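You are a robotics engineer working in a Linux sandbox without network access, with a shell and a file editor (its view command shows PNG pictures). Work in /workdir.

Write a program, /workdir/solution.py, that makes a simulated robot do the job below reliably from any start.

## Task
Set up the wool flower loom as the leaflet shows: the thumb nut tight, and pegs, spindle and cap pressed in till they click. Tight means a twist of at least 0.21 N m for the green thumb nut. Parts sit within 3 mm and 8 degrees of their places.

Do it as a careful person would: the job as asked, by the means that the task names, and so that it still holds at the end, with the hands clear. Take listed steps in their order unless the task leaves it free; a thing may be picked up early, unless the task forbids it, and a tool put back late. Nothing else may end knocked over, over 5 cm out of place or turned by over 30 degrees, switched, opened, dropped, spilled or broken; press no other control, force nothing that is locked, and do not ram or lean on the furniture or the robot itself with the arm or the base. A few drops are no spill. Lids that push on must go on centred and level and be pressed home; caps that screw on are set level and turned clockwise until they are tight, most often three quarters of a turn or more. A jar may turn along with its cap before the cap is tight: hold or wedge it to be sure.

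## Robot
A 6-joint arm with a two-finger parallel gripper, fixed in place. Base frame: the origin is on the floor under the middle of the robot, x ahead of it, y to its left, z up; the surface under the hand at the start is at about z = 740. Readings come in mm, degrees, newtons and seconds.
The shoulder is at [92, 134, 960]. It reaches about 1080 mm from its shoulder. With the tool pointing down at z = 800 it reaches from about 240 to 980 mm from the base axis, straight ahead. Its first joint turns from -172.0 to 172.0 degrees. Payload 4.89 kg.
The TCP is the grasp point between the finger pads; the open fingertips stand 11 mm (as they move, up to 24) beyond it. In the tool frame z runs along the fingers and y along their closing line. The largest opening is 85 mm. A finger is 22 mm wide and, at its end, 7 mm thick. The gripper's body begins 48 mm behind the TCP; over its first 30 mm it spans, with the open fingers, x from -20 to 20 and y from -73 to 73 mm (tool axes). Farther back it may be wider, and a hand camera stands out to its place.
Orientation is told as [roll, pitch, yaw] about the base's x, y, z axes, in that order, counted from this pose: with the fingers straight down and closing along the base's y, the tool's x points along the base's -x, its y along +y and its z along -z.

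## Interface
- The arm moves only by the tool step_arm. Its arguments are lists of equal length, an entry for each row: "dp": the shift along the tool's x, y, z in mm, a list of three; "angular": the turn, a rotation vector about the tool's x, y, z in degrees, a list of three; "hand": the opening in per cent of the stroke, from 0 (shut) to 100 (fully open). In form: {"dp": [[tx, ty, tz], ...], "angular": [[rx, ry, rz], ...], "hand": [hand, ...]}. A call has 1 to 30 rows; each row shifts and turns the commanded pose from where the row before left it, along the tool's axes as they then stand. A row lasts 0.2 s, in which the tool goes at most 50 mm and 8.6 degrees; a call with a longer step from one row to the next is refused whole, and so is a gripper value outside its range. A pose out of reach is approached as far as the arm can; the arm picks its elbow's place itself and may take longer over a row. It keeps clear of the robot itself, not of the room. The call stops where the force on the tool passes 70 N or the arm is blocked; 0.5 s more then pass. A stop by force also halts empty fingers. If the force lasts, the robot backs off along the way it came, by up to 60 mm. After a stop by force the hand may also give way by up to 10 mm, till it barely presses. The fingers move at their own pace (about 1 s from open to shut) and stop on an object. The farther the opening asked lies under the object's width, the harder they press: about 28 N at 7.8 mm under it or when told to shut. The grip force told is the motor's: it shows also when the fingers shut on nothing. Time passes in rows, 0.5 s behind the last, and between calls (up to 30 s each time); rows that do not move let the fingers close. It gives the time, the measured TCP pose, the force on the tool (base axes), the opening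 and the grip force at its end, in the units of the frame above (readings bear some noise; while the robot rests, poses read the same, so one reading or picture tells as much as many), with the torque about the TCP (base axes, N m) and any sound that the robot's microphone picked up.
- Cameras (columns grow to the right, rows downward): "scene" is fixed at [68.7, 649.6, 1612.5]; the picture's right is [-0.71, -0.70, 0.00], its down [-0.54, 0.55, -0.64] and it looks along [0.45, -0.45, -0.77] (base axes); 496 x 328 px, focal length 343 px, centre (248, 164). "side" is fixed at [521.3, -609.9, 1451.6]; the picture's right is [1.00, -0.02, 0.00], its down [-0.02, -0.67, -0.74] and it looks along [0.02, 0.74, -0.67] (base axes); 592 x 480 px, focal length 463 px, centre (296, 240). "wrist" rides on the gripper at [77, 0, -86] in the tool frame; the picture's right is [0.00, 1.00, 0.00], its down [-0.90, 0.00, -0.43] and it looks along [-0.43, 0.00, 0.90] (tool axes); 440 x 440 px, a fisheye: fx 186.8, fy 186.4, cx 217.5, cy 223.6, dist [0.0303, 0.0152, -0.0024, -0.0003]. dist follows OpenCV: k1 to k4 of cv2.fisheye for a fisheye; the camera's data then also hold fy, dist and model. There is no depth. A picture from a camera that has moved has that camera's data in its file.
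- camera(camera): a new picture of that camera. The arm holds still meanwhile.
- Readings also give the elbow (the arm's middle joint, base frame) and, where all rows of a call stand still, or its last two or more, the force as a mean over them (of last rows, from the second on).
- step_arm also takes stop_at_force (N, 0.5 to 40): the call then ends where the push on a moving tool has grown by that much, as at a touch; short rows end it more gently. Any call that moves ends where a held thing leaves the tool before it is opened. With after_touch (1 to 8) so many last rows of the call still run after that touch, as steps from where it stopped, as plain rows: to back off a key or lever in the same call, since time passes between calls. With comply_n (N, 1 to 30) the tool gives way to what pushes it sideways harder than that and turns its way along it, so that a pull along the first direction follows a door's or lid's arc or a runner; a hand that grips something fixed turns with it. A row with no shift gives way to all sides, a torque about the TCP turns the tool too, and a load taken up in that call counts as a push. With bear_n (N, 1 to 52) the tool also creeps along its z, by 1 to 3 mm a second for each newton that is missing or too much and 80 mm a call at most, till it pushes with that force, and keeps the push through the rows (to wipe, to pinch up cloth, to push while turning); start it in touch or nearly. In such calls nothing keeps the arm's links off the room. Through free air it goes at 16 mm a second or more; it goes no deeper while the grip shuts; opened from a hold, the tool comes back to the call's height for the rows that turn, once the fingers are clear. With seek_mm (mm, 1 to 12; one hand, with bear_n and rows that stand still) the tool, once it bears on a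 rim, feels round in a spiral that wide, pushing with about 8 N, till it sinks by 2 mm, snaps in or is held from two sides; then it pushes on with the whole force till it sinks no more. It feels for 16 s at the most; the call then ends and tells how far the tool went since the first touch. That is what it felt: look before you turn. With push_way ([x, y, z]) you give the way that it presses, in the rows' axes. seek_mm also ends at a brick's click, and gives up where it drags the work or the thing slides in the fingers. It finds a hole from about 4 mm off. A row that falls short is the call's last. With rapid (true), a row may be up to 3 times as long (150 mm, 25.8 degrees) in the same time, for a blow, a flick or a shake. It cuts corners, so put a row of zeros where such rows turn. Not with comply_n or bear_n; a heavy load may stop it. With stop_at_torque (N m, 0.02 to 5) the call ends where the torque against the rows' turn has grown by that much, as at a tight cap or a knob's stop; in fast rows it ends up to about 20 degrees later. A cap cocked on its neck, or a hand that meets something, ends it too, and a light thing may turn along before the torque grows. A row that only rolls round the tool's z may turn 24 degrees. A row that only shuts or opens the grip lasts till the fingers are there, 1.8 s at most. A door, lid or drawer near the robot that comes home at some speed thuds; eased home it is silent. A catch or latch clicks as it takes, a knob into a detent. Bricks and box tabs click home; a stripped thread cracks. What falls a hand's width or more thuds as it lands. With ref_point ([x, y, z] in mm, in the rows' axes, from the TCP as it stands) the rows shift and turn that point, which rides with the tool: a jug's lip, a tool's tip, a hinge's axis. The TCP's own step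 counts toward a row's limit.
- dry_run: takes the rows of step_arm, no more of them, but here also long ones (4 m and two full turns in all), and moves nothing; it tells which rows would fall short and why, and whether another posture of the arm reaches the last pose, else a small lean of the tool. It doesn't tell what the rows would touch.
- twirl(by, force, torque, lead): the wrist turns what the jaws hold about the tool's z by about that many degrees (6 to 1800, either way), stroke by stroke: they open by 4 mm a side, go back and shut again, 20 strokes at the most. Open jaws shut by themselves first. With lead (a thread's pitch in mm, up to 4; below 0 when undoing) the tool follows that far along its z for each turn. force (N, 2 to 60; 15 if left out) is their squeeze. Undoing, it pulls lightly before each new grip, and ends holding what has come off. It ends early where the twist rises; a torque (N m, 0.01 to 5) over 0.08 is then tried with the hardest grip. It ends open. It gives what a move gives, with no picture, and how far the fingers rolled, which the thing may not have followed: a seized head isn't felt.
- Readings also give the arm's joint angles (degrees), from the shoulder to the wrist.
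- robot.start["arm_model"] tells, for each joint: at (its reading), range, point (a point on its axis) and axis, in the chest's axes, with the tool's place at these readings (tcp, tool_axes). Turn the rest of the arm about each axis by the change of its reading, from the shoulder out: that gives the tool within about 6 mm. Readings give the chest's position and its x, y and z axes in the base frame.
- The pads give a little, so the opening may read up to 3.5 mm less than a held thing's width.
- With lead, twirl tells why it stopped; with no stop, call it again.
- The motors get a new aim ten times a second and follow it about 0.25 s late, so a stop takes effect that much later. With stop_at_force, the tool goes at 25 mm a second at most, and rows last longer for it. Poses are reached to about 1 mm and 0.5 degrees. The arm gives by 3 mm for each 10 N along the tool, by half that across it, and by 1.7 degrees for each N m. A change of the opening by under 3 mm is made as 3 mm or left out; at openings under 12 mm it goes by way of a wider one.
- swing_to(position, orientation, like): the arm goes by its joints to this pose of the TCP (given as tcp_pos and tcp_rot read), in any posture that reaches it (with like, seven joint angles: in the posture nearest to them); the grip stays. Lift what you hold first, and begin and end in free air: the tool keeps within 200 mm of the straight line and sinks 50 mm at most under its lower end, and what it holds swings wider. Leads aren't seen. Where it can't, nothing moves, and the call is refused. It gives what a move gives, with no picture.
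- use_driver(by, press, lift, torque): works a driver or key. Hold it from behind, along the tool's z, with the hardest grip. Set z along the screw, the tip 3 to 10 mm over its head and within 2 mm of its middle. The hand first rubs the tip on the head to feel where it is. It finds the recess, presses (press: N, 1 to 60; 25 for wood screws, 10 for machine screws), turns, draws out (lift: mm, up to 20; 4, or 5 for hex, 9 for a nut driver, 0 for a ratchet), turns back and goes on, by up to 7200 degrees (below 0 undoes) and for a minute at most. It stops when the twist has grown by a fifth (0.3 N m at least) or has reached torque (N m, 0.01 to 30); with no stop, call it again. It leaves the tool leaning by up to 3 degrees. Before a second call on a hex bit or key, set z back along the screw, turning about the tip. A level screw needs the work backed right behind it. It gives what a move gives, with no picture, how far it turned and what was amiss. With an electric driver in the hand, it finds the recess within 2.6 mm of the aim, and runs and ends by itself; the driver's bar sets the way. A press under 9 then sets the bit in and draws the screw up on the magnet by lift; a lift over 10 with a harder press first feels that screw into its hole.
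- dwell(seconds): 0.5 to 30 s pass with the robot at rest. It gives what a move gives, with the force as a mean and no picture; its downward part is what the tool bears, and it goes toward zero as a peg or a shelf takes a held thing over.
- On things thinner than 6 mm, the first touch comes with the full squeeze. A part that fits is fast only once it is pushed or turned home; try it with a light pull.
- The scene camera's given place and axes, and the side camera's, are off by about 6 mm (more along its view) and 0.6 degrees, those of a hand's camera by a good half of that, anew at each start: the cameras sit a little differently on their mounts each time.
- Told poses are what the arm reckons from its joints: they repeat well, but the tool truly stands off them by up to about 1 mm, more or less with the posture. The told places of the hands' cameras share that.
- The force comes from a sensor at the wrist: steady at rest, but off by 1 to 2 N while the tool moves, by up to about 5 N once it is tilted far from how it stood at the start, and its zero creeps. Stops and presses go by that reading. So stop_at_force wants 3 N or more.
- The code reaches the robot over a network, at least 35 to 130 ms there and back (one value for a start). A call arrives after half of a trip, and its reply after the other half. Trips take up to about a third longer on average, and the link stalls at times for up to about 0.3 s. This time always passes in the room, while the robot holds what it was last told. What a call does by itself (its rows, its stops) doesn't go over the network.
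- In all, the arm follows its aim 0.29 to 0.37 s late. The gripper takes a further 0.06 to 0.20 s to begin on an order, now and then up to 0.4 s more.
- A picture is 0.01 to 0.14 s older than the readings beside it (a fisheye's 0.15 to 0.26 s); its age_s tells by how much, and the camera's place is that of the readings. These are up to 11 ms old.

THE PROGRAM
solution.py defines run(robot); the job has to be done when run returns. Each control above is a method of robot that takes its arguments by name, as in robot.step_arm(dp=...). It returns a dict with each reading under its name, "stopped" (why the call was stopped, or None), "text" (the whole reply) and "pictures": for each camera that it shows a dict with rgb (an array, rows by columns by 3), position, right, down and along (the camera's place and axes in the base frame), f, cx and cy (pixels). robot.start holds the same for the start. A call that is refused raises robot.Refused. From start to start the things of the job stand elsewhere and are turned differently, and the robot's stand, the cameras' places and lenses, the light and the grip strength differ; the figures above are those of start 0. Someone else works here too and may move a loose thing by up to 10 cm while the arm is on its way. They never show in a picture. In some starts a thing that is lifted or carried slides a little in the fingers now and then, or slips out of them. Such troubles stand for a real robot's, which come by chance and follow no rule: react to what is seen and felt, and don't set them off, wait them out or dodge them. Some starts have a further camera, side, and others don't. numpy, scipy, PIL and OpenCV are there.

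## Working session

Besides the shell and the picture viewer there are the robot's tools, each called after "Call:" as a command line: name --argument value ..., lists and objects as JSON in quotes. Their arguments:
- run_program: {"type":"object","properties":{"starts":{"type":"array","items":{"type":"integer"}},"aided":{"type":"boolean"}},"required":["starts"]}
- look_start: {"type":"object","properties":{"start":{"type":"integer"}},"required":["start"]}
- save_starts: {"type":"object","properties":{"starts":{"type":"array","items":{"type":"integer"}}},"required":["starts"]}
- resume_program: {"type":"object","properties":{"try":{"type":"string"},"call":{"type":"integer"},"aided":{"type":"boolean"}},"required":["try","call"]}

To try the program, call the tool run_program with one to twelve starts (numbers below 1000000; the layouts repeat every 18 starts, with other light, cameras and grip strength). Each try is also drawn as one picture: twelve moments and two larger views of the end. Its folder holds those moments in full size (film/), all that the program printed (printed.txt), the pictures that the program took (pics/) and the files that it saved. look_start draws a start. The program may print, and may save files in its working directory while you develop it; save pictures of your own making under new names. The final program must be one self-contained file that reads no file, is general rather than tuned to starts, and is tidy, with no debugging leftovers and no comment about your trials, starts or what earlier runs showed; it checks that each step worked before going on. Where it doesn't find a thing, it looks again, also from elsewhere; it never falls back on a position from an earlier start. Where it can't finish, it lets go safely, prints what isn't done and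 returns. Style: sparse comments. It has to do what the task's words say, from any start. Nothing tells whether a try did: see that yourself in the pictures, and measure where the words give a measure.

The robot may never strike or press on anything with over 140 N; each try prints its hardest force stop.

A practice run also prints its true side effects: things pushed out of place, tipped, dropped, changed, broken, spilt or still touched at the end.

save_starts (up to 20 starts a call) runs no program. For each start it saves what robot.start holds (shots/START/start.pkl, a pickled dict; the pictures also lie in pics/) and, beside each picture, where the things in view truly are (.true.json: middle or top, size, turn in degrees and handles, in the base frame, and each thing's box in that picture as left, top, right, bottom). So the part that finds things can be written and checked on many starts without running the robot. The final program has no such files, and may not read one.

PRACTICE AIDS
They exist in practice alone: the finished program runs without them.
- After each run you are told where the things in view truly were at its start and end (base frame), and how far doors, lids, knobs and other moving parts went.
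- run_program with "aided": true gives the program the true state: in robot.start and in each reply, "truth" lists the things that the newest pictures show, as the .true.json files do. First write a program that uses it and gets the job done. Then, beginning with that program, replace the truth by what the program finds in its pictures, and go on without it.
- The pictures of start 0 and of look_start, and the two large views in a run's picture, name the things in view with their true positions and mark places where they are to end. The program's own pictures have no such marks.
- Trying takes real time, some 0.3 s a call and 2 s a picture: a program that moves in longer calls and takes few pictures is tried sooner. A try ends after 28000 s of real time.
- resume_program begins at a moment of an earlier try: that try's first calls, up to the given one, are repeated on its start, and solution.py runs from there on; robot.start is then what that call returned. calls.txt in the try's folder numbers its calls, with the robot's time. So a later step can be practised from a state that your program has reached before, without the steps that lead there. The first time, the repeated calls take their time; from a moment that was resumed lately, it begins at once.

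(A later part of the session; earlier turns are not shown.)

```bash
cd /workdir; cat src/g_hand.py
```

```text
# Upright parts: their width where they are gripped, and how far above their foot the fingertips go.
UPRIGHT_GRIP = {'disc': (34, 16.5), 'nut': (30, 3), 'cap': (26, 2.5), 'bobbin': (48, 28), 'guide': (10, 44),
                'yellow': (16, 28), 'orange': (16, 44), 'spindle': (10, 60)}
# Where a tumbled part can be held across its axis: from, to, and its width there.
WAIST = {'yellow': (14, 26, 12), 'orange': (14, 42, 12), 'spindle': (30, 70, 10), 'disc': (22, 28, 34), 'nut': (7, 13, 30),
         'cap': (6, 13, 26), 'bobbin': (24, 36, 48), 'guide': (24, 40, 10)}
SLANT = 50  # between the fingers and a peg that is taken to be set upright


def tumbled(part):
    if part.kind in LYING:
        return abs(part.slope() - LYING[part.kind][0]) > 0.01
    return part.slope() < 85


def upright_lean(held):
    """The lean of the hand at which a held part stands upright."""
    return float(np.degrees(np.arctan2(-held.axis[0], -held.axis[2])))


class Grip:
    """Where the fingers shut; with touch, they first feel for the surface under the part."""

    def __init__(self, pose, opening, width, touch=False):
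        self.pose, self.opening, self.width, self.touch = pose, opening, width, touch


class Handler(Finder):
    """Taking and setting down single parts."""

    held = grip = left = None
    failed = ()

    def holding(self):
        return self.held.in_room(self.arm.pose)

    def hold(self, part):
        self.held = None if part is None else part.in_tool(self.arm.pose)
        self.load = np.zeros((0, 3)) if part is None else np.vstack(self.held.shape() + [self.held.foot])

    def upright_pose(self, foot, yaw, held=None):
        """The pose in which the held part stands upright with its lower end at foot."""
        held = held or self.held
        return self.arm.kin.unwound(pose_with(held.foot, foot, yaw, upright_lean(held)))

    def can_take(self, grip, relief, margin):
        if any(apart(grip.pose.p, pose.p) < 5 and abs(grip.pose.R[:, 1] @ pose.R[:, 1]) > 0.92 for pose in self.failed):
            return False
        return self.fits(grip.pose.shifted(UP * grip.touch), grip.opening, relief, margin) \
            and self.arm.kin.solve(grip.pose.shifted(90 * UP))[0] > 0

    def upright_grips(self, part, relief):
        width, height = UPRIGHT_GRIP[part.kind]
        out = bearing(part.foot)
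        if part.kind == 'guide':
            yaws = sorted(bearing(part.across) + np.array([-90, 90]), key=lambda a: abs(wrap(a - out)))
        else:
            yaws = out + np.array(sorted(range(-180, 180, 15), key=abs))
        for x, lean in product((0, 6, -6), sorted(range(-56, 41, 8), key=lambda a: abs(a - 1))):
            local, vertical = np.array([x, 0, tip_reach(width) - 7]), tool_axes(0, lean)[2]
            lowest = min(([edge, 0, tip_reach(width)] - local) @ vertical for edge in (-11, 11))
            for play, yaw in product((8, 5, 3, 2), yaws):
                pose = self.arm.kin.unwound(pose_with(local, part.at(height - lowest), yaw, lean))
                grip = Grip(pose, width + 2 * play, width)
                if self.can_take(grip, relief, min(play, 5)):
                    yield grip

    def slant_pose(self, part):
        """From the head's side and short of the head, so that the part can be turned upright."""
        along = 44 if part.kind == 'spindle' else min(part.length - 8 - 11.6 / np.tan(np.radians(SLANT)), 32)
        corner, tip = at_height(part.at(along), self.room.table + 1), tip_reach(WAIST[part.kind][2])
        return pose_with([11, 0, tip], corner, bearing(-part.axis), 90 - SLANT - LYING[part.kind][0])

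    def slant_grips(self, part, relief, plays=(6, 4, 2.5)):
        pose, width = self.slant_pose(part), WAIST[part.kind][2]
        for play in plays:
            grip = Grip(self.arm.kin.unwound(pose), width + 2 * play + 1, width, True)
            if self.can_take(grip, relief, play):
                yield grip

    def shifting_grips(self, part, relief):
        """From straight above, across the part or over its ends: only good for moving it to a clear place."""
        points = part.surface()
        floor, yaw, middle = points[:, 2].min(), bearing(part.axis), part.length / 2
        spots = sorted(np.arange(16, part.length, 4), key=lambda s: abs(s - middle))
        ways = [(part.at(s), 0, 1.5) for s in spots + [12, 8]]
        if part.kind == 'spindle':
            ways += [(part.at(14.5) + k * part.across, 90, 20.5) for k in (0, 4, -4)]
        else:
            ways += [(part.at(middle) + k * part.across, 90 + skew, 1.5) for skew in (0, 5, -5, 10, -10, 15, -15)
                     for k in sorted(range(-10, 11), key=abs) if abs(k) + middle * np.sin(np.radians(abs(skew))) < 11.5]
        ways += [(part.at(s), skew, 1.5) for skew in (12, -12, 24, -24) for s in spots
                 if relief.gap(part.moved(0, turn(UP, skew), s).surface(), 1, False) > 0]
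        for play, (point, skew, height) in product((6, 4, 2.5, 1.5), ways):
            frame = turn(UP, yaw + skew)
            local = (points - point) @ frame
            between = local[(np.abs(local[:, 0]) < 11 + play) & (points[:, 2] > floor + height - 1), 1]
            width = np.ptp(between)
            tcp = at_height(point + frame[:, 1] * (between.min() + width / 2), floor + height + tip_reach(width))
            for half in (0, 180) if width + 2 * play < 85 else ():
                grip = Grip(self.arm.kin.unwound(Pose(tcp, yaw + skew + half)), width + 2 * play, width, height < 5)
                if self.can_take(grip, relief, play):
                    yield grip

    def righting_grips(self, part, relief, halfway=True):
        """(grip, lean to set it down at) for bringing a tumbled part to its normal rest, or else onto its side."""
        first, last, width = WAIST[part.kind]
        points, fingers = part.surface(), hand_skin(width)[0]
        side = 90 - LYING[part.kind][0] if part.kind in LYING else 90
        rests = [(side, -side)] if part.kind in LYING else [(0, 180) if part.kind == 'bobbin' else (0,), (90, -90)]
        erect = abs(part.slope()) >= 78
        yaws = bearing(part.foot) + np.arange(0, 360, 30) if erect else bearing(part.axis) + np.array([0, 180])
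        waist = sorted(np.linspace(first, last, 5), key=lambda s: abs(2 * s - first - last))
        spots = list(product((10, 7, 4, 2.5), (0, 4, -4, 8, -8), waist))
        for rest, play, lean, yaw in product(rests[:1 + halfway], (6, 3), sorted(range(-60, 46, 5), key=abs), yaws):
            upright = upright_lean(part.in_tool(Pose(part.foot, yaw, lean)))
            down = min((wrap(upright + change) for change in rest), key=abs)
            if not -60 < down < 46 or max(abs(down), abs(lean)) > 5 + abs(down - lean) * 0.7 and play > 3:
                continue
            for deep, x, along in spots:
                pose = self.arm.kin.unwound(pose_with([x, 0, tip_reach(width) - deep], part.at(along), yaw, lean))
                local, vertical = pose.local(points), tool_axes(0, down)[2]
                between = local[(np.abs(local[:, 0]) < 12.5) & (local[:, 2] < tip_reach(width) + 1)]
                spare = pose.world(fingers)[:, 2].min() - points[:, 2].min()
                grip = Grip(pose, width + 2 * play, width, spare < 2 and points[:, 2].min() < self.room.floor(pose.p) + 1)
                if spare > 0.3 and np.abs(between[:, 1]).max() < width / 2 + 1.5 and between[:, 2].min() > -44 \
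                        and (fingers @ vertical).min() > (local @ vertical).min() - 1.5 \
                        and self.can_take(grip, relief, play):
                    yield grip, down
                    break

    def descend(self, part, pose, opening):
        """Goes down beside a part till just above the pose; returns from what height."""
        arm, relief = self.arm, self.room.relief(extra=part.shape())
        height = next((h for h in range(10, 200, 4) if self.fits(pose.shifted(h * UP), opening, relief, 12, 7)), None)
        if height is None:
            raise Failed('no room above the %s' % part.kind)
        arm.set_opening(opening)
        self.travel(pose.shifted(height * UP), 6, part.shape())
        if not self.still_there(self.snap(), part):
            raise Missed('the %s has been moved' % part.kind)
        if arm.probe(pose.p + 3 * UP - arm.aim.p, 6, 3):
            raise Missed('the hand met something on its way down to the %s' % part.kind)
        return height

    def take(self, part, grip):
        arm, goal = self.arm, grip.pose
        height = self.descend(part, goal, grip.opening)
        if grip.touch:
            arm.settle(goal.shifted(3 * UP))
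            if not arm.probe(-14 * UP, 4):
                raise Missed('nothing is felt under the %s' % part.kind)
            log('touch', arm.p - goal.p)
            goal = goal.lifted(arm.p[2] + 0.8 + tip_reach(grip.width) - tip_reach(grip.opening))
        arm.settle(goal)
        arm.fingers(0)
        log('gripped', part.kind, grip.width, arm.opening, arm.reply['finger_force'], arm.p - grip.pose.p)
        if arm.opening < 3:
            raise Missed('the fingers shut on nothing')
        closing = arm.pose.R[:, 1]
        self.hold(part.moved(closing * (closing @ (arm.p - grip.pose.p))))
        self.grip = Grip(arm.pose, grip.opening, arm.opening)
        self.room.remove(part)
        if not arm.move(arm.aim.shifted(height * UP), step=8, settle=2) or arm.opening < 3:
            raise Failed('the %s was lost in lifting' % part.kind)

    def let_go(self, opening):
        """Opens the fingers and rises till they are above the part."""
        arm = self.arm
        top = arm.pose.world(self.load)[:, 2].max()
        arm.fingers(opening)
        self.hold(None)
        self.rise(top + 12 - arm.pose.world(hand_skin(0)[0])[:, 2].min())

    def rise(self, height):
        self.arm.move(self.arm.aim.shifted(height * UP), step=12, settle=1)

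    def clear_places(self, near, radius):
        """Places on the table with that much room round them, the nearest first."""
        room = self.room
        free = ndimage.distance_transform_edt(room.top & (room.relief().grown[0] == 0))[::20, ::20] > radius
        places = np.argwhere(free) * 20 + GRID_ORIGIN
        reach = np.linalg.norm(places, axis=1)
        places = places[(reach > 520) & (reach < 850) & (places[:, 0] > 400)]
        return places[np.argsort(np.linalg.norm(places - near[:2], axis=1))]

    def put_down(self, lean=None, away=None):
        """Lays the held part down where it can be taken well, by default as it was taken; returns where."""
        arm, room, held = self.arm, self.room, self.held
        relief, kind = room.relief(), held.kind
        radius = np.linalg.norm(self.load - held.at(held.length / 2), axis=1).max() + 25
        places = [p for p in self.clear_places(arm.p, radius) if away is None or apart(p, away) > 150]
        for place, change in product(places[:150], sorted(range(-180, 180, 30), key=abs)):
            pose = Pose([0, 0, 0], self.grip.pose.yaw + change, self.grip.pose.lean if lean is None else lean)
            lowest = min(pose.world(np.vstack([self.load, hand_skin(round(arm.opening))[0]]))[:, 2])
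            middle = held.in_room(pose).at(held.length / 2)
            pose = arm.kin.unwound(pose.shifted(at_height(place - middle[:2], room.table - lowest)))
            if not self.can_take(Grip(pose, self.grip.opening + 8, 0, True), relief, 6):
                continue
            part = self.settled(held.in_room(pose))
            if kind in LYING and not any(self.slant_grips(lying(kind, *place, bearing(part.axis), room.table), relief, [9])):
                continue
            if kind not in LYING and abs(part.slope()) < 20 and not any(self.righting_grips(part, relief, False)):
                continue
            self.travel(pose.shifted(18 * UP), air=10)
            arm.probe(-28 * UP, 4)
            self.let_go(min(85, self.grip.opening + 8))
            room.add(part)
            self.nut_top = part.axis if kind == 'nut' else self.nut_top
            return at_height(place, room.table)
        raise Failed('no clear place on the table')

    def moving_grip(self, part, relief):
        return next(self.upright_grips(part, relief) if part.slope() > 60 else self.shifting_grips(part, relief), None)

    def tight_grip(self, part):
        """A grip on a part that lies by the leaflet, for which some of the margin round that is given up."""
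        leaflet = self.room.leaflet
        if leaflet is None or (part.foot - leaflet[:3]) @ heading(leaflet[3]) < -70:
            return None
        return next(filter(None, (self.moving_grip(part, self.room.relief([part], cut=cut)) for cut in (4, 8, 12, 16))), None)

    def choose_grip(self, part, usable):
        """(grip, whether the part can be fitted from it, the lean to set it down at otherwise)."""
        relief = self.room.relief([part])
        if tumbled(part):
            grip, lean = next(self.righting_grips(part, relief), (None, None))
            return grip or self.moving_grip(part, relief), False, lean
        if part.kind not in LYING:
            grips = self.upright_grips(part, relief)
        else:
            grips = self.slant_grips(part, relief) if part.foot[2] < self.room.table + 16 else []
        grip = next((grip for grip in grips if usable(part, grip)), None)
        return grip or self.moving_grip(part, relief), grip is not None, None

    def fetch(self, kind, usable):
        """Takes a part so that it can be set upright, moving it to a clear place first where need be."""
        near, self.left, self.failed, pushes = self.left, None, (), 0
        for _ in range(14):
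            part = self.locate(kind, near)
            near = part.at(part.length / 2)
            grip, fitting, lean = self.choose_grip(part, usable)
            grip = grip or self.tight_grip(part)
            log('fetch', part, fitting, lean, grip and (grip.pose.yaw - bearing(part.axis), grip.pose.lean, grip.opening, grip.width))
            try:
                if grip:
                    self.take(part, grip)
                    if abs(self.arm.opening - grip.width) > 3 and fitting:
                        self.fallen |= {kind}
                    elif fitting:
                        return
                    near = self.put_down(lean)
                elif not self.move_neighbour(part):
                    pushes += 1
                    near = self.sweep(part, pushes // 3)
            except Missed:
                log('MISSED', sys.exc_info()[1])
                if grip and self.doubted is None:
                    self.failed += (grip.pose,)
                self.withdraw()
        raise Failed('the %s could not be taken' % kind)

    def move_neighbour(self, part):
        """Sets aside a loose part that keeps the fingers from this one; False if there is none."""
        room, middle = self.room, at_height(part.at(part.length / 2), self.room.table)
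        others = [self.find_round(self.view, kind, middle, 65, part.shape()) for kind in CLUTTER]
        for other in filter(None, others + [room.big.get('bobbin')] * (part.kind != 'bobbin')):
            if self.moving_grip(part, room.relief([part, other])) and self.set_aside(other, middle, part.shape()):
                return True
        return False

    def set_aside(self, part, away, neighbour=()):
        """Moves a loose part away from a place; False if the fingers have no room at it."""
        part = self.locate('bobbin') if part.kind == 'bobbin' else part
        grip = self.moving_grip(part, self.room.relief([part], neighbour))
        log('neighbour room', part, grip is not None)
        if grip:
            self.take(part, grip)
            self.put_down(away=away)
        return grip is not None

    def sweeps(self, part):
        """(cost, first pose, last pose) for pushing a part into the open with the shut fingers."""
        room, points = self.room, part.surface()
        middle, floor = points.mean(0), points[:, 2].min()
        everything, others = room.relief(), room.relief([part])
        solid = room.relief([part], clutter=False)
        core = part.at(np.linspace(0.15, 0.85, 8)[:, None] * part.length)
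        sides = [pose[3] + a for pose in (room.base, room.block) if pose is not None for a in range(0, 360, 90)]
        for yaw in sides + list(range(15, 360, 30)):
            way, across = heading(yaw), heading(yaw + 90)
            for length in range(10, 280, 10):
                free = solid.gap(core + length * way, 2) > 0
                if not free or length >= 30 and solid.gap(core + length * way, 32) > 0:
                    break
            end = middle + length * way
            if not free or not 420 < np.hypot(*end[:2]) < 920 or not room.top[tuple(cells_of(end + 50 * way))]:
                continue
            crowd = sum(others.gap(core + k * way, 12) < 0 for k in range(0, length + 30, 10))
            rear = at_height(middle, floor + 2 + tip_reach(0)) - (np.max((middle - points) @ way) + 13) * way
            for back, side, half in product(range(5, 90, 5), (0, 3, -3, 6, -6, 9, -9, 12, -12), (90, -90)):
                first = self.arm.kin.unwound(Pose(rear - back * way + side * across, yaw + half))
                last = first.shifted((back + length) * way)
                if self.fits(first, 0, everything, 3) and self.arm.kin.solve(first.shifted(60 * UP))[0] > 0 \
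                        and all(self.fits(first.towards(last, s), 0, solid, 3) for s in np.linspace(1, 0, 12)):
                    yield back + length + 8 * crowd, first, last
                    break

    def sweep(self, part, choice):
        """Pushes a hemmed-in part into the open; returns about where it is then."""
        arm, sweeps = self.arm, sorted(self.sweeps(part), key=lambda sweep: sweep[0])
        if not sweeps:
            raise Failed('there is no room for the fingers at the %s' % part.kind)
        _, first, last = sweeps[choice % len(sweeps)]
        log('sweep room', first, last, len(sweeps))
        self.descend(part, first, 0)
        arm.settle(first)
        arm.probe(last.p - first.p, 6, 4)
        log('swept room', arm.p - last.p, arm.force)
        way = unit(last.p - first.p)
        arm.move(arm.aim.shifted(-3 * way), step=3)
        self.rise(35)
        return arm.p + (13 + part.length / 2) * way

    def withdraw(self):
        """Opens empty fingers a little and rises."""
        arm = self.arm
        arm.resync()
        arm.fingers(max(arm.opening, 20))
        self.hold(None)
        self.rise(40)

    def lose(self, part):
        """Notes that a part may have fallen about there."""
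        self.left = part.at(part.length / 2)
        self.fallen |= {part.kind}
        self.nut_top = UP

    def recover(self):
        """Gets the hand empty after a failed step."""
        arm = self.arm
        arm.resync()
        if self.held is not None:
            self.fallen |= {self.held.kind}
            arm.fingers(0)
            if arm.opening > 3:
                self.rise(15)
                self.left = self.put_down()
                return
            self.lose(self.holding())
        self.withdraw()

    def retire(self):
        """Takes the hand away; what it still holds is first set down on whatever is below."""
        self.arm.resync()
        if self.held is not None:
            self.arm.probe((self.room.table - self.arm.p[2]) * UP, 4, 4)
            self.let_go(self.arm.opening + 15)
        self.rise(80)
```

Call:
run_program --starts '[209,210,211,212,213,214,215,216,217,218,219,220]'

```text
start 209: the program ran to its end; ended at 1242 s after 489 calls; force stops 0; side effects: none; picture: runs/051_start209/film.png
truly, at the start (base frame, mm): white petal disc middle [480.0, 514.0, 755.0], turned -29.0 degrees; orange wool bobbin middle [737.0, 763.0, 770.0], turned 80.0 degrees; blue yarn guide middle [687.0, 40.0, 782.0], turned -90.0 degrees; green thumb nut middle [590.0, 670.0, 748.0], turned 121.0 degrees; orange loom peg middle [604.0, 181.0, 747.0], turned -21.0 degrees; orange loom peg middle [669.0, 186.0, 747.0], turned 97.0 degrees; orange loom peg middle [759.0, 223.0, 747.0], turned 2.0 degrees; orange loom peg middle [578.0, -125.0, 747.0], turned 127.0 degrees; yellow loom peg middle [756.0, 113.0, 747.0], turned -52.0 degrees; yellow loom peg middle [664.0, -86.0, 747.0], turned 148.0 degrees; yellow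 loom peg middle [698.0, -16.0, 747.0], turned -73.0 degrees; yellow loom peg middle [515.0, 334.0, 747.0], turned -96.0 degrees; wooden spindle middle [754.0, 358.0, 750.0], turned -170.0 degrees; red spindle cap middle [833.0, -66.0, 750.0], turned -104.0 degrees
truly, at the end (base frame, mm): white petal disc middle [655.0, 405.0, 777.0], turned -90.0 degrees; orange wool bobbin middle [679.0, 245.0, 797.0], turned 53.0 degrees; blue yarn guide middle [610.0, 295.0, 782.0], turned -90.0 degrees; green thumb nut middle [655.0, 405.0, 800.0], turned 86.0 degrees; orange loom peg middle [713.0, 405.0, 793.0], turned -58.0 degrees; orange loom peg middle [655.0, 347.0, 793.0], turned -34.0 degrees; orange loom peg middle [655.0, 463.0, 793.0], turned 89.0 degrees; orange loom peg middle [597.0, 405.0, 793.0], turned 166.0 degrees; yellow loom peg middle [622.0, 372.0, 785.0], turned -127.0 degrees; yellow loom peg middle [688.0, 439.0, 785.0], turned 113.0 degrees; yellow loom peg middle [688.0, 372.0, 785.0], turned -43.0 degrees; yellow loom peg middle [622.0, 439.0, 785.0], turned 102.0 degrees; wooden spindle middle [680.0, 245.0, 794.0], turned 6.0 degrees; red spindle cap middle [680.0, 245.0, 839.0], turned -100.0 degrees; peg block middle [645.0, 82.0, 750.0], turned -90.0 degrees; leaflet middle [955.0, 325.0, 873.0], turned -77.0 degrees
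The loom is set up.

start 210: the program ran to its end; ended at 1157 s after 476 calls; force stops 0; side effects: none; picture: runs/051_start210/film.png
truly, at the start (base frame, mm): white petal disc middle [475.0, 488.0, 755.0], turned -114.0 degrees; orange wool bobbin middle [611.0, 676.0, 770.0], turned 144.0 degrees; blue yarn guide middle [689.0, -37.0, 782.0], turned -92.0 degrees; green thumb nut middle [680.0, 546.0, 748.0], turned -141.0 degrees; orange loom peg middle [524.0, 39.0, 747.0], turned 86.0 degrees; orange loom peg middle [572.0, -73.0, 747.0], turned 92.0 degrees; orange loom peg middle [551.0, 170.0, 747.0], turned -143.0 degrees; orange loom peg middle [728.0, -5.0, 747.0], turned 173.0 degrees; yellow loom peg middle [507.0, 233.0, 747.0], turned -53.0 degrees; yellow loom peg middle [592.0, -180.0, 747.0], turned -167.0 degrees; yellow loom peg middle [589.0, -253.0, 747.0], turned -165.0 degrees; yellow loom peg middle [721.0, -167.0, 747.0], turned -138.0 degrees; wooden spindle middle [640.0, -145.0, 750.0], turned -127.0 degrees; red spindle cap middle [663.0, -242.0, 750.0], turned 75.0 degrees; peg block middle [648.0, 6.0, 750.0], turned -92.0 degrees
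truly, at the end (base frame, mm): white petal disc middle [655.0, 305.0, 777.0], turned -89.0 degrees; orange wool bobbin middle [679.0, 145.0, 797.0], turned 109.0 degrees; blue yarn guide middle [610.0, 195.0, 782.0], turned -90.0 degrees; green thumb nut middle [655.0, 305.0, 800.0], turned -168.0 degrees; orange loom peg middle [713.0, 306.0, 793.0], turned -42.0 degrees; orange loom peg middle [655.0, 363.0, 793.0], turned 63.0 degrees; orange loom peg middle [656.0, 247.0, 793.0], turned -76.0 degrees; orange loom peg middle [597.0, 305.0, 793.0], turned 146.0 degrees; yellow loom peg middle [688.0, 339.0, 785.0], turned 109.0 degrees; yellow loom peg middle [622.0, 338.0, 785.0], turned 82.0 degrees; yellow loom peg middle [622.0, 272.0, 785.0], turned -125.0 degrees; yellow loom peg middle [689.0, 272.0, 785.0], turned -17.0 degrees; wooden spindle middle [680.0, 145.0, 794.0], turned 1.0 degrees; red spindle cap middle [680.0, 145.0, 839.0], turned 110.0 degrees; peg block middle [648.0, 6.0, 750.0], turned -92.0 degrees; leaflet middle [971.0, 175.0, 873.0], turned -85.0 degrees
The loom is set up.

start 211: the program ran to its end; ended at 1211 s after 495 calls; force stops 0; side effects: none; picture: runs/051_start211/film.png
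truly, at the start (base frame, mm): white petal disc middle [558.0, 399.0, 755.0], turned 116.0 degrees; orange wool bobbin middle [713.0, 299.0, 770.0], turned -136.0 degrees; blue yarn guide middle [637.0, -160.0, 782.0], turned -90.0 degrees; green thumb nut middle [802.0, 593.0, 748.0], turned 166.0 degrees; orange loom peg middle [742.0, -141.0, 747.0], turned 77.0 degrees; orange loom peg middle [480.0, 204.0, 747.0], turned 145.0 degrees; orange loom peg middle [556.0, -16.0, 747.0], turned -100.0 degrees; orange loom peg middle [747.0, -66.0, 747.0], turned -4.0 degrees; yellow loom peg middle [528.0, -281.0, 747.0], turned -28.0 degrees; yellow loom peg middle [509.0, 134.0, 747.0], turned -124.0 degrees; yellow loom peg middle [470.0, 88.0, 747.0], turned 160.0 degrees; yellow loom peg middle [477.0, -135.0, 747.0], turned -71.0 degrees; wooden spindle middle [749.0, 76.0, 750.0], turned 4.0 degrees; red spindle cap middle [630.0, -276.0, 750.0], turned -1.0 degrees; peg block middle [595.0, -118.0, 750.0], turned -90.0 degrees; leaflet middle [932.0, 109.0, 873.0], turned -102.0 degrees
truly, at the end (base frame, mm): white petal disc middle [605.0, 205.0, 777.0], turned -90.0 degrees; orange wool bobbin middle [630.0, 45.0, 797.0], turned -155.0 degrees; blue yarn guide middle [560.0, 95.0, 782.0], turned -90.0 degrees; green thumb nut middle [605.0, 205.0, 800.0], turned 135.0 degrees; orange loom peg middle [605.0, 263.0, 793.0], turned 62.0 degrees; orange loom peg middle [606.0, 147.0, 793.0], turned -55.0 degrees; orange loom peg middle [663.0, 206.0, 793.0], turned 161.0 degrees; orange loom peg middle [547.0, 205.0, 793.0], turned 167.0 degrees; yellow loom peg middle [572.0, 238.0, 785.0], turned 77.0 degrees; yellow loom peg middle [639.0, 172.0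, 785.0], turned -9.0 degrees; yellow loom peg middle [638.0, 239.0, 785.0], turned -44.0 degrees; yellow loom peg middle [572.0, 172.0, 785.0], turned -104.0 degrees; wooden spindle middle [630.0, 45.0, 794.0], turned 26.0 degrees; red spindle cap middle [630.0, 45.0, 839.0], turned 28.0 degrees; peg block middle [595.0, -118.0, 750.0], turned -90.0 degrees; leaflet middle [932.0, 109.0, 873.0], turned -102.0 degrees
The loom is set up.

start 212: the program ran to its end; ended at 1254 s after 481 calls; force stops 0; side effects: none; picture: runs/051_start212/film.png
truly, at the start (base frame, mm): white petal disc middle [439.0, 475.0, 755.0], turned -151.0 degrees; orange wool bobbin middle [666.0, 684.0, 770.0], turned 89.0 degrees; blue yarn guide middle [724.0, 23.0, 782.0], turned -81.0 degrees; green thumb nut middle [657.0, 754.0, 748.0], turned -25.0 degrees; orange loom peg middle [776.0, 346.0, 747.0], turned 55.0 degrees; orange loom peg middle [678.0, -172.0, 747.0], turned 172.0 degrees; orange loom peg middle [512.0, -38.0, 747.0], turned 175.0 degrees; orange loom peg middle [530.0, 44.0, 747.0], turned -150.0 degrees; yellow loom peg middle [772.0, 261.0, 747.0], turned 49.0 degrees; yellow loom peg middle [754.0, 63.0, 747.0], turned 69.0 degrees; yellow loom peg middle [685.0, -93.0, 747.0], turned 14.0 degrees; yellow loom peg middle [589.0, 101.0, 747.0], turned -32.0 degrees; wooden spindle middle [518.0, 272.0, 750.0], turned -121.0 degrees; red spindle cap middle [789.0, -138.0, 750.0], turned 152.0 degrees
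truly, at the end (base frame, mm): white petal disc middle [655.0, 355.0, 777.0], turned -90.0 degrees; orange wool bobbin middle [679.0, 195.0, 797.0], turned 60.0 degrees; blue yarn guide middle [610.0, 245.0, 782.0], turned -90.0 degrees; green thumb nut middle [655.0, 355.0, 800.0], turned -95.0 degrees; orange loom peg middle [597.0, 356.0, 793.0], turned 168.0 degrees; orange loom peg middle [655.0, 297.0, 793.0], turned -72.0 degrees; orange loom peg middle [655.0, 413.0, 793.0], turned 79.0 degrees; orange loom peg middle [713.0, 355.0, 793.0], turned -33.0 degrees; yellow loom peg middle [622.0, 389.0, 785.0], turned 104.0 degrees; yellow loom peg middle [622.0, 322.0, 785.0], turned -84.0 degrees; yellow loom peg middle [688.0, 389.0, 785.0], turned 78.0 degrees; yellow loom peg middle [688.0, 322.0, 785.0], turned -27.0 degrees; wooden spindle middle [680.0, 195.0, 794.0], turned 52.0 degrees; red spindle cap middle [680.0, 195.0, 839.0], turned 163.0 degrees; peg block middle [676.0, 58.0, 750.0], turned -81.0 degrees; leaflet middle [951.0, 209.0, 873.0], turned -81.0 degrees
The loom is set up.

start 213: the program ran to its end; ended at 1228 s after 502 calls; force stops 0; side effects: none; picture: runs/051_start213/film.png
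truly, at the start (base frame, mm): white petal disc middle [665.0, 481.0, 755.0], turned 38.0 degrees; orange wool bobbin middle [563.0, 721.0, 770.0], turned 127.0 degrees; blue yarn guide middle [637.0, -60.0, 782.0], turned -90.0 degrees; green thumb nut middle [451.0, 299.0, 748.0], turned -102.0 degrees; orange loom peg middle [670.0, -150.0, 747.0], turned 54.0 degrees; orange loom peg middle [702.0, -48.0, 747.0], turned -52.0 degrees; orange loom peg middle [707.0, -90.0, 747.0], turned -2.0 degrees; yellow loom peg middle [477.0, -111.0, 747.0], turned -46.0 degrees; yellow loom peg middle [631.0, -118.0, 747.0], turned 42.0 degrees; yellow loom peg middle [731.0, 91.0, 747.0], turned 46.0 degrees; yellow loom peg middle [559.0, 87.0, 747.0], turned -93.0 degrees; wooden spindle middle [718.0, 32.0, 750.0], turned -144.0 degrees; red spindle cap middle [611.0, -179.0, 750.0], turned 177.0 degrees
truly, at the end (base frame, mm): white petal disc middle [605.0, 305.0, 777.0], turned -90.0 degrees; orange wool bobbin middle [630.0, 146.0, 797.0], turned 88.0 degrees; blue yarn guide middle [560.0, 195.0, 782.0], turned -90.0 degrees; green thumb nut middle [605.0, 305.0, 800.0], turned -130.0 degrees; orange loom peg middle [605.0, 247.0, 793.0], turned -74.0 degrees; orange loom peg middle [605.0, 363.0, 793.0], turned 55.0 degrees; orange loom peg middle [546.0, 305.0, 793.0], turned 145.0 degrees; orange loom peg middle [663.0, 306.0, 793.0], turned 48.0 degrees; yellow loom peg middle [571.0, 338.0, 785.0], turned 55.0 degrees; yellow loom peg middle [638.0, 272.0, 785.0], turned -35.0 degrees; yellow loom peg middle [638.0, 339.0, 785.0], turned 24.0 degrees; yellow loom peg middle [572.0, 272.0, 785.0], turned -61.0 degrees; wooden spindle middle [630.0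, 145.0, 794.0], turned 122.0 degrees; red spindle cap middle [630.0, 145.0, 839.0], turned -156.0 degrees; peg block middle [595.0, -18.0, 750.0], turned -90.0 degrees; leaflet middle [887.0, 224.0, 873.0], turned -89.0 degrees
The loom is set up.

start 214: the program ran to its end; ended at 1241 s after 479 calls; force stops 0; side effects: none; picture: runs/051_start214/film.png
truly, at the start (base frame, mm): white petal disc middle [701.0, 616.0, 755.0], turned 164.0 degrees; orange wool bobbin middle [558.0, 626.0, 770.0], turned -159.0 degrees; blue yarn guide middle [682.0, 31.0, 782.0], turned -82.0 degrees; green thumb nut middle [552.0, 479.0, 748.0], turned -131.0 degrees; orange loom peg middle [558.0, -32.0, 747.0], turned 139.0 degrees; orange loom peg middle [539.0, 223.0, 747.0], turned 33.0 degrees; orange loom peg middle [673.0, -48.0, 747.0], turned -148.0 degrees; orange loom peg middle [556.0, 41.0, 747.0], turned -174.0 degrees; yellow loom peg middle [763.0, 436.0, 747.0], turned 152.0 degrees; yellow loom peg middle [564.0, 198.0, 747.0], turned -151.0 degrees; yellow loom peg middle [677.0, -104.0, 747.0], turned 61.0 degrees; yellow loom peg middle [785.0, 258.0, 747.0], turned 86.0 degrees; wooden spindle middle [765.0, 379.0, 750.0], turned -165.0 degrees; red spindle cap middle [742.0, 120.0, 750.0], turned 158.0 degrees
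truly, at the end (base frame, mm): white petal disc middle [655.0, 405.0, 777.0], turned -90.0 degrees; orange wool bobbin middle [680.0, 245.0, 797.0], turned 173.0 degrees; blue yarn guide middle [610.0, 295.0, 782.0], turned -90.0 degrees; green thumb nut middle [655.0, 405.0, 800.0], turned -138.0 degrees; orange loom peg middle [713.0, 405.0, 793.0], turned -8.0 degrees; orange loom peg middle [597.0, 405.0, 793.0], turned -149.0 degrees; orange loom peg middle [655.0, 347.0, 793.0], turned -118.0 degrees; orange loom peg middle [655.0, 463.0, 793.0], turned 89.0 degrees; yellow loom peg middle [688.0, 372.0, 785.0], turned -5.0 degrees; yellow loom peg middle [622.0, 372.0, 785.0], turned -105.0 degrees; yellow loom peg middle [688.0, 439.0, 785.0], turned 90.0 degrees; yellow loom peg middle [622.0, 439.0, 785.0], turned 108.0 degrees; wooden spindle middle [680.0, 245.0, 794.0], turned 33.0 degrees; red spindle cap middle [680.0, 245.0, 839.0], turned 148.0 degrees; peg block middle [635.0, 67.0, 750.0], turned -82.0 degrees; leaflet middle [949.0, 286.0, 873.0], turned -94.0 degrees
The loom is set up.

start 215: the program ran to its end; ended at 1216 s after 460 calls; force stops 0; side effects: none; picture: runs/051_start215/film.png
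truly, at the start (base frame, mm): white petal disc middle [540.0, 477.0, 755.0], turned -145.0 degrees; orange wool bobbin middle [716.0, 742.0, 770.0], turned 11.0 degrees; blue yarn guide middle [737.0, -10.0, 782.0], turned -90.0 degrees; green thumb nut middle [691.0, 490.0, 748.0], turned 170.0 degrees; orange loom peg middle [739.0, 133.0, 747.0], turned 10.0 degrees; orange loom peg middle [708.0, -188.0, 747.0], turned 89.0 degrees; orange loom peg middle [601.0, 232.0, 747.0], turned 178.0 degrees; orange loom peg middle [575.0, -32.0, 747.0], turned -121.0 degrees; yellow loom peg middle [811.0, 23.0, 747.0], turned -88.0 degrees; yellow loom peg middle [771.0, -35.0, 747.0], turned 37.0 degrees; yellow loom peg middle [579.0, 149.0, 747.0], turned -87.0 degrees; yellow loom peg middle [804.0, 131.0, 747.0], turned -97.0 degrees; wooden spindle middle [601.0, -109.0, 750.0], turned 88.0 degrees; red spindle cap middle [827.0, -167.0, 750.0], turned -95.0 degrees; peg block middle [695.0, 32.0, 750.0], turned -90.0 degrees
truly, at the end (base frame, mm): white petal disc middle [705.0, 355.0, 777.0], turned -90.0 degrees; orange wool bobbin middle [730.0, 194.0, 797.0], turned -20.0 degrees; blue yarn guide middle [660.0, 245.0, 782.0], turned -90.0 degrees; green thumb nut middle [705.0, 355.0, 800.0], turned 144.0 degrees; orange loom peg middle [763.0, 356.0, 793.0], turned -49.0 degrees; orange loom peg middle [705.0, 413.0, 793.0], turned 106.0 degrees; orange loom peg middle [705.0, 297.0, 793.0], turned -78.0 degrees; orange loom peg middle [647.0, 355.0, 793.0], turned 166.0 degrees; yellow loom peg middle [672.0, 389.0, 785.0], turned 106.0 degrees; yellow loom peg middle [672.0, 322.0, 785.0], turned -107.0 degrees; yellow loom peg middle [738.0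, 389.0, 785.0], turned 86.0 degrees; yellow loom peg middle [738.0, 322.0, 785.0], turned -68.0 degrees; wooden spindle middle [730.0, 195.0, 794.0], turned 71.0 degrees; red spindle cap middle [730.0, 195.0, 839.0], turned -81.0 degrees; peg block middle [695.0, 32.0, 750.0], turned -90.0 degrees; leaflet middle [959.0, 258.0, 873.0], turned -92.0 degrees
The loom is set up.

start 216: the program ran to its end; ended at 1202 s after 473 calls; force stops 0; side effects: none; picture: runs/051_start216/film.png
truly, at the start (base frame, mm): white petal disc middle [456.0, 354.0, 755.0], turned 20.0 degrees; orange wool bobbin middle [471.0, 615.0, 770.0], turned 29.0 degrees; blue yarn guide middle [637.0, -110.0, 782.0], turned -90.0 degrees; green thumb nut middle [655.0, 496.0, 748.0], turned -70.0 degrees; orange loom peg middle [465.0, 19.0, 747.0], turned 75.0 degrees; orange loom peg middle [506.0, 92.0, 747.0], turned -101.0 degrees; orange loom peg middle [637.0, -232.0, 747.0], turned -141.0 degrees; orange loom peg middle [524.0, 38.0, 747.0], turned -132.0 degrees; yellow loom peg middle [712.0, 110.0, 747.0], turned 47.0 degrees; yellow loom peg middle [558.0, 38.0, 747.0], turned -130.0 degrees; yellow loom peg middle [688.0, -160.0, 747.0], turned -36.0 degrees; yellow loom peg middle [560.0, -265.0, 747.0], turned -167.0 degrees; wooden spindle middle [524.0, -204.0, 750.0], turned -121.0 degrees; red spindle cap middle [715.0, 4.0, 750.0], turned -5.0 degrees; peg block middle [595.0, -68.0, 750.0], turned -90.0 degrees
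truly, at the end (base frame, mm): white petal disc middle [605.0, 255.0, 777.0], turned -90.0 degrees; orange wool bobbin middle [630.0, 95.0, 797.0], turned -15.0 degrees; blue yarn guide middle [560.0, 145.0, 782.0], turned -90.0 degrees; green thumb nut middle [605.0, 255.0, 800.0], turned -99.0 degrees; orange loom peg middle [547.0, 256.0, 793.0], turned -167.0 degrees; orange loom peg middle [605.0, 313.0, 793.0], turned 99.0 degrees; orange loom peg middle [663.0, 255.0, 793.0], turned 35.0 degrees; orange loom peg middle [605.0, 197.0, 793.0], turned 170.0 degrees; yellow loom peg middle [638.0, 222.0, 785.0], turned -28.0 degrees; yellow loom peg middle [638.0, 289.0, 785.0], turned 77.0 degrees; yellow loom peg middle [572.0, 289.0, 785.0], turned 79.0 degrees; yellow loom peg middle [572.0, 222.0, 785.0], turned -83.0 degrees; wooden spindle middle [630.0, 95.0, 794.0], turned 21.0 degrees; red spindle cap middle [630.0, 95.0, 839.0], turned 3.0 degrees; peg block middle [595.0, -68.0, 750.0], turned -90.0 degrees; leaflet middle [915.0, 312.0, 873.0], turned -78.0 degrees
The loom is set up.

start 217: the program ran to its end; ended at 1255 s after 493 calls; force stops 0; side effects: none; picture: runs/051_start217/film.png
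truly, at the start (base frame, mm): white petal disc middle [423.0, 600.0, 755.0], turned -15.0 degrees; orange wool bobbin middle [620.0, 825.0, 770.0], turned -70.0 degrees; blue yarn guide middle [622.0, 25.0, 782.0], turned -93.0 degrees; green thumb nut middle [801.0, 700.0, 748.0], turned -24.0 degrees; orange loom peg middle [600.0, -69.0, 747.0], turned 128.0 degrees; orange loom peg middle [747.0, 159.0, 747.0], turned 161.0 degrees; orange loom peg middle [752.0, 369.0, 747.0], turned 171.0 degrees; orange loom peg middle [745.0, 204.0, 747.0], turned -29.0 degrees; yellow loom peg middle [497.0, -17.0, 747.0], turned -53.0 degrees; yellow loom peg middle [530.0, 170.0, 747.0], turned 70.0 degrees; yellow loom peg middle [550.0, 315.0, 747.0], turned -130.0 degrees; yellow loom peg middle [535.0, 207.0, 747.0], turned -61.0 degrees; wooden spindle middle [589.0, -169.0, 750.0], turned -98.0 degrees; red spindle cap middle [775.0, 37.0, 750.0], turned -3.0 degrees; peg block middle [582.0, 69.0, 750.0], turned -93.0 degrees
truly, at the end (base frame, mm): white petal disc middle [655.0, 405.0, 777.0], turned -90.0 degrees; orange wool bobbin middle [680.0, 246.0, 797.0], turned -101.0 degrees; blue yarn guide middle [610.0, 295.0, 782.0], turned -90.0 degrees; green thumb nut middle [655.0, 405.0, 800.0], turned -54.0 degrees; orange loom peg middle [655.0, 347.0, 793.0], turned -59.0 degrees; orange loom peg middle [597.0, 405.0, 793.0], turned 148.0 degrees; orange loom peg middle [713.0, 406.0, 793.0], turned -51.0 degrees; orange loom peg middle [655.0, 463.0, 793.0], turned 113.0 degrees; yellow loom peg middle [622.0, 372.0, 785.0], turned -78.0 degrees; yellow loom peg middle [622.0, 438.0, 785.0], turned 108.0 degrees; yellow loom peg middle [689.0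, 372.0, 785.0], turned -53.0 degrees; yellow loom peg middle [688.0, 439.0, 785.0], turned 146.0 degrees; wooden spindle middle [680.0, 245.0, 794.0], turned 56.0 degrees; red spindle cap middle [680.0, 245.0, 839.0], turned -7.0 degrees; peg block middle [582.0, 69.0, 750.0], turned -93.0 degrees; leaflet middle [960.0, 394.0, 873.0], turned -93.0 degrees
The loom is set up.

start 218: the program ran to its end; ended at 1212 s after 473 calls; force stops 0; side effects: none; picture: runs/051_start218/film.png
truly, at the start (base frame, mm): white petal disc middle [641.0, 531.0, 755.0], turned -150.0 degrees; orange wool bobbin middle [821.0, 504.0, 770.0], turned -94.0 degrees; blue yarn guide middle [737.0, -10.0, 782.0], turned -90.0 degrees; green thumb nut middle [528.0, 399.0, 748.0], turned 163.0 degrees; orange loom peg middle [879.0, -22.0, 747.0], turned -47.0 degrees; orange loom peg middle [575.0, 270.0, 747.0], turned -153.0 degrees; orange loom peg middle [624.0, 134.0, 747.0], turned -125.0 degrees; orange loom peg middle [581.0, -98.0, 747.0], turned -127.0 degrees; yellow loom peg middle [774.0, 30.0, 747.0], turned -17.0 degrees; yellow loom peg middle [581.0, 181.0, 747.0], turned -152.0 degrees; yellow loom peg middle [559.0, 121.0, 747.0], turned -151.0 degrees; yellow loom peg middle [783.0, 69.0, 747.0], turned 99.0 degrees; wooden spindle middle [845.0, -56.0, 750.0], turned -45.0 degrees; red spindle cap middle [809.0, -135.0, 750.0], turned 42.0 degrees
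truly, at the end (base frame, mm): white petal disc middle [705.0, 355.0, 777.0], turned -90.0 degrees; orange wool bobbin middle [730.0, 195.0, 797.0], turned -111.0 degrees; blue yarn guide middle [660.0, 245.0, 782.0], turned -90.0 degrees; green thumb nut middle [705.0, 355.0, 800.0], turned 125.0 degrees; orange loom peg middle [763.0, 355.0, 793.0], turned -38.0 degrees; orange loom peg middle [705.0, 413.0, 793.0], turned 87.0 degrees; orange loom peg middle [705.0, 297.0, 793.0], turned -80.0 degrees; orange loom peg middle [647.0, 355.0, 793.0], turned 142.0 degrees; yellow loom peg middle [738.0, 388.0, 785.0], turned 110.0 degrees; yellow loom peg middle [671.0, 321.0, 785.0], turned -78.0 degrees; yellow loom peg middle [672.0, 388.0, 785.0], turned 128.0 degrees; yellow loom peg middle [738.0, 321.0, 785.0], turned -53.0 degrees; wooden spindle middle [730.0, 195.0, 794.0], turned 76.0 degrees; red spindle cap middle [730.0, 195.0, 839.0], turned 51.0 degrees; peg block middle [695.0, 32.0, 750.0], turned -90.0 degrees; leaflet middle [1026.0, 269.0, 873.0], turned -107.0 degrees
The loom is set up.

start 219: the program ran to its end; ended at 1362 s after 527 calls; force stops 0; side effects: none; picture: runs/051_start219/film.png
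truly, at the start (base frame, mm): white petal disc middle [680.0, 561.0, 755.0], turned -173.0 degrees; orange wool bobbin middle [655.0, 738.0, 770.0], turned -140.0 degrees; blue yarn guide middle [637.0, -10.0, 782.0], turned -90.0 degrees; green thumb nut middle [456.0, 657.0, 748.0], turned -123.0 degrees; orange loom peg middle [621.0, -178.0, 747.0], turned 122.0 degrees; orange loom peg middle [465.0, 358.0, 747.0], turned -147.0 degrees; orange loom peg middle [662.0, -60.0, 747.0], turned -54.0 degrees; orange loom peg middle [714.0, -2.0, 747.0], turned 40.0 degrees; yellow loom peg middle [460.0, 154.0, 747.0], turned 105.0 degrees; yellow loom peg middle [482.0, 8.0, 747.0], turned 43.0 degrees; yellow loom peg middle [698.0, 294.0, 747.0], turned -17.0 degrees; yellow loom peg middle [700.0, -81.0, 747.0], turned 57.0 degrees; wooden spindle middle [469.0, 272.0, 750.0], turned 89.0 degrees; red spindle cap middle [418.0, -65.0, 750.0], turned 95.0 degrees; peg block middle [595.0, 32.0, 750.0], turned -90.0 degrees
truly, at the end (base frame, mm): white petal disc middle [605.0, 355.0, 777.0], turned -90.0 degrees; orange wool bobbin middle [630.0, 195.0, 797.0], turned -171.0 degrees; blue yarn guide middle [560.0, 245.0, 782.0], turned -91.0 degrees; green thumb nut middle [605.0, 355.0, 800.0], turned -165.0 degrees; orange loom peg middle [605.0, 413.0, 793.0], turned 81.0 degrees; orange loom peg middle [606.0, 297.0, 793.0], turned -87.0 degrees; orange loom peg middle [663.0, 356.0, 793.0], turned -43.0 degrees; orange loom peg middle [547.0, 355.0, 793.0], turned 57.0 degrees; yellow loom peg middle [572.0, 388.0, 785.0], turned 107.0 degrees; yellow loom peg middle [572.0, 322.0, 785.0], turned -85.0 degrees; yellow loom peg middle [638.0,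 389.0, 785.0], turned 111.0 degrees; yellow loom peg middle [639.0, 322.0, 785.0], turned -35.0 degrees; wooden spindle middle [630.0, 195.0, 794.0], turned 119.0 degrees; red spindle cap middle [630.0, 195.0, 839.0], turned 2.0 degrees; peg block middle [595.0, 32.0, 750.0], turned -90.0 degrees; leaflet middle [925.0, 287.0, 873.0], turned -82.0 degrees
The loom is set up.

start 220: the program ran to its end; ended at 1172 s after 464 calls; force stops 0; side effects: none; picture: runs/051_start220/film.png
truly, at the start (base frame, mm): white petal disc middle [614.0, 579.0, 755.0], turned 3.0 degrees; orange wool bobbin middle [840.0, 542.0, 770.0], turned -59.0 degrees; blue yarn guide middle [737.0, -10.0, 782.0], turned -90.0 degrees; green thumb nut middle [845.0, 459.0, 748.0], turned -49.0 degrees; orange loom peg middle [641.0, 143.0, 747.0], turned 180.0 degrees; orange loom peg middle [580.0, 132.0, 747.0], turned -148.0 degrees; orange loom peg middle [620.0, -111.0, 747.0], turned 139.0 degrees; orange loom peg middle [801.0, 223.0, 747.0], turned 9.0 degrees; yellow loom peg middle [784.0, -97.0, 747.0], turned 140.0 degrees; yellow loom peg middle [585.0, 46.0, 747.0], turned 179.0 degrees; yellow loom peg middle [581.0, 327.0, 747.0], turned 69.0 degrees; yellow loom peg middle [810.0, 57.0, 747.0], turned -103.0 degrees; wooden spindle middle [557.0, 222.0, 750.0], turned -101.0 degrees; red spindle cap middle [701.0, -226.0, 750.0], turned -38.0 degrees
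truly, at the end (base frame, mm): white petal disc middle [705.0, 355.0, 777.0], turned -91.0 degrees; orange wool bobbin middle [730.0, 195.0, 797.0], turned -77.0 degrees; blue yarn guide middle [660.0, 245.0, 782.0], turned -90.0 degrees; green thumb nut middle [705.0, 355.0, 800.0], turned -9.0 degrees; orange loom peg middle [705.0, 297.0, 793.0], turned -100.0 degrees; orange loom peg middle [763.0, 355.0, 793.0], turned -37.0 degrees; orange loom peg middle [647.0, 356.0, 793.0], turned 145.0 degrees; orange loom peg middle [706.0, 413.0, 793.0], turned 91.0 degrees; yellow loom peg middle [739.0, 388.0, 785.0], turned 110.0 degrees; yellow loom peg middle [672.0, 322.0, 785.0], turned -106.0 degrees; yellow loom peg middle [738.0, 321.0, 785.0], turned -46.0 degrees; yellow loom peg middle [672.0, 389.0, 785.0], turned 103.0 degrees; wooden spindle middle [730.0, 195.0, 794.0], turned -53.0 degrees; red spindle cap middle [730.0, 195.0, 839.0], turned -20.0 degrees; peg block middle [695.0, 32.0, 750.0], turned -90.0 degrees; leaflet middle [1019.0, 229.0, 873.0], turned -78.0 degrees
The loom is set up.
```

```bash
cd /workdir; ls runs/051_start219; for d in runs/051_*; do echo "$(basename $d) left-tool: $(grep -c 'left the tool' $d/calls.txt) thud: $(grep -c thud $d/calls.txt) snaps: $(grep -c snap $d/calls.txt) torque: $(grep -c 'rose to the torque' $d/calls.txt)"; done; head -5 runs/051_start219/calls.txt | cut -c1-250; grep -n twirl runs/051_start219/calls.txt | cut -c1-400
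```

```text
calls.txt
film
film.png
pics
printed.txt
solution.py
051_start209 left-tool: 0 thud: 0 snaps: 0 torque: 0
051_start210 left-tool: 0 thud: 0 snaps: 0 torque: 0
051_start211 left-tool: 0 thud: 0 snaps: 0 torque: 0
051_start212 left-tool: 0 thud: 0 snaps: 0 torque: 0
051_start213 left-tool: 0 thud: 0 snaps: 0 torque: 0
051_start214 left-tool: 0 thud: 0 snaps: 0 torque: 0
051_start215 left-tool: 0 thud: 0 snaps: 0 torque: 0
051_start216 left-tool: 0 thud: 0 snaps: 0 torque: 0
051_start217 left-tool: 0 thud: 0 snaps: 0 torque: 0
051_start218 left-tool: 0 thud: 0 snaps: 0 torque: 0
051_start219 left-tool: 0 thud: 0 snaps: 0 torque: 0
051_start220 left-tool: 0 thud: 0 snaps: 0 torque: 0
1 3.8 s step_arm
2 3.9 s camera
3 6.2 s step_arm
4 6.3 s camera
5 8.7 s step_arm
72:72 203.5 s twirl
75:75 261.0 s twirl
77:77 317.2 s twirl
80:80 333.7 s twirl
```

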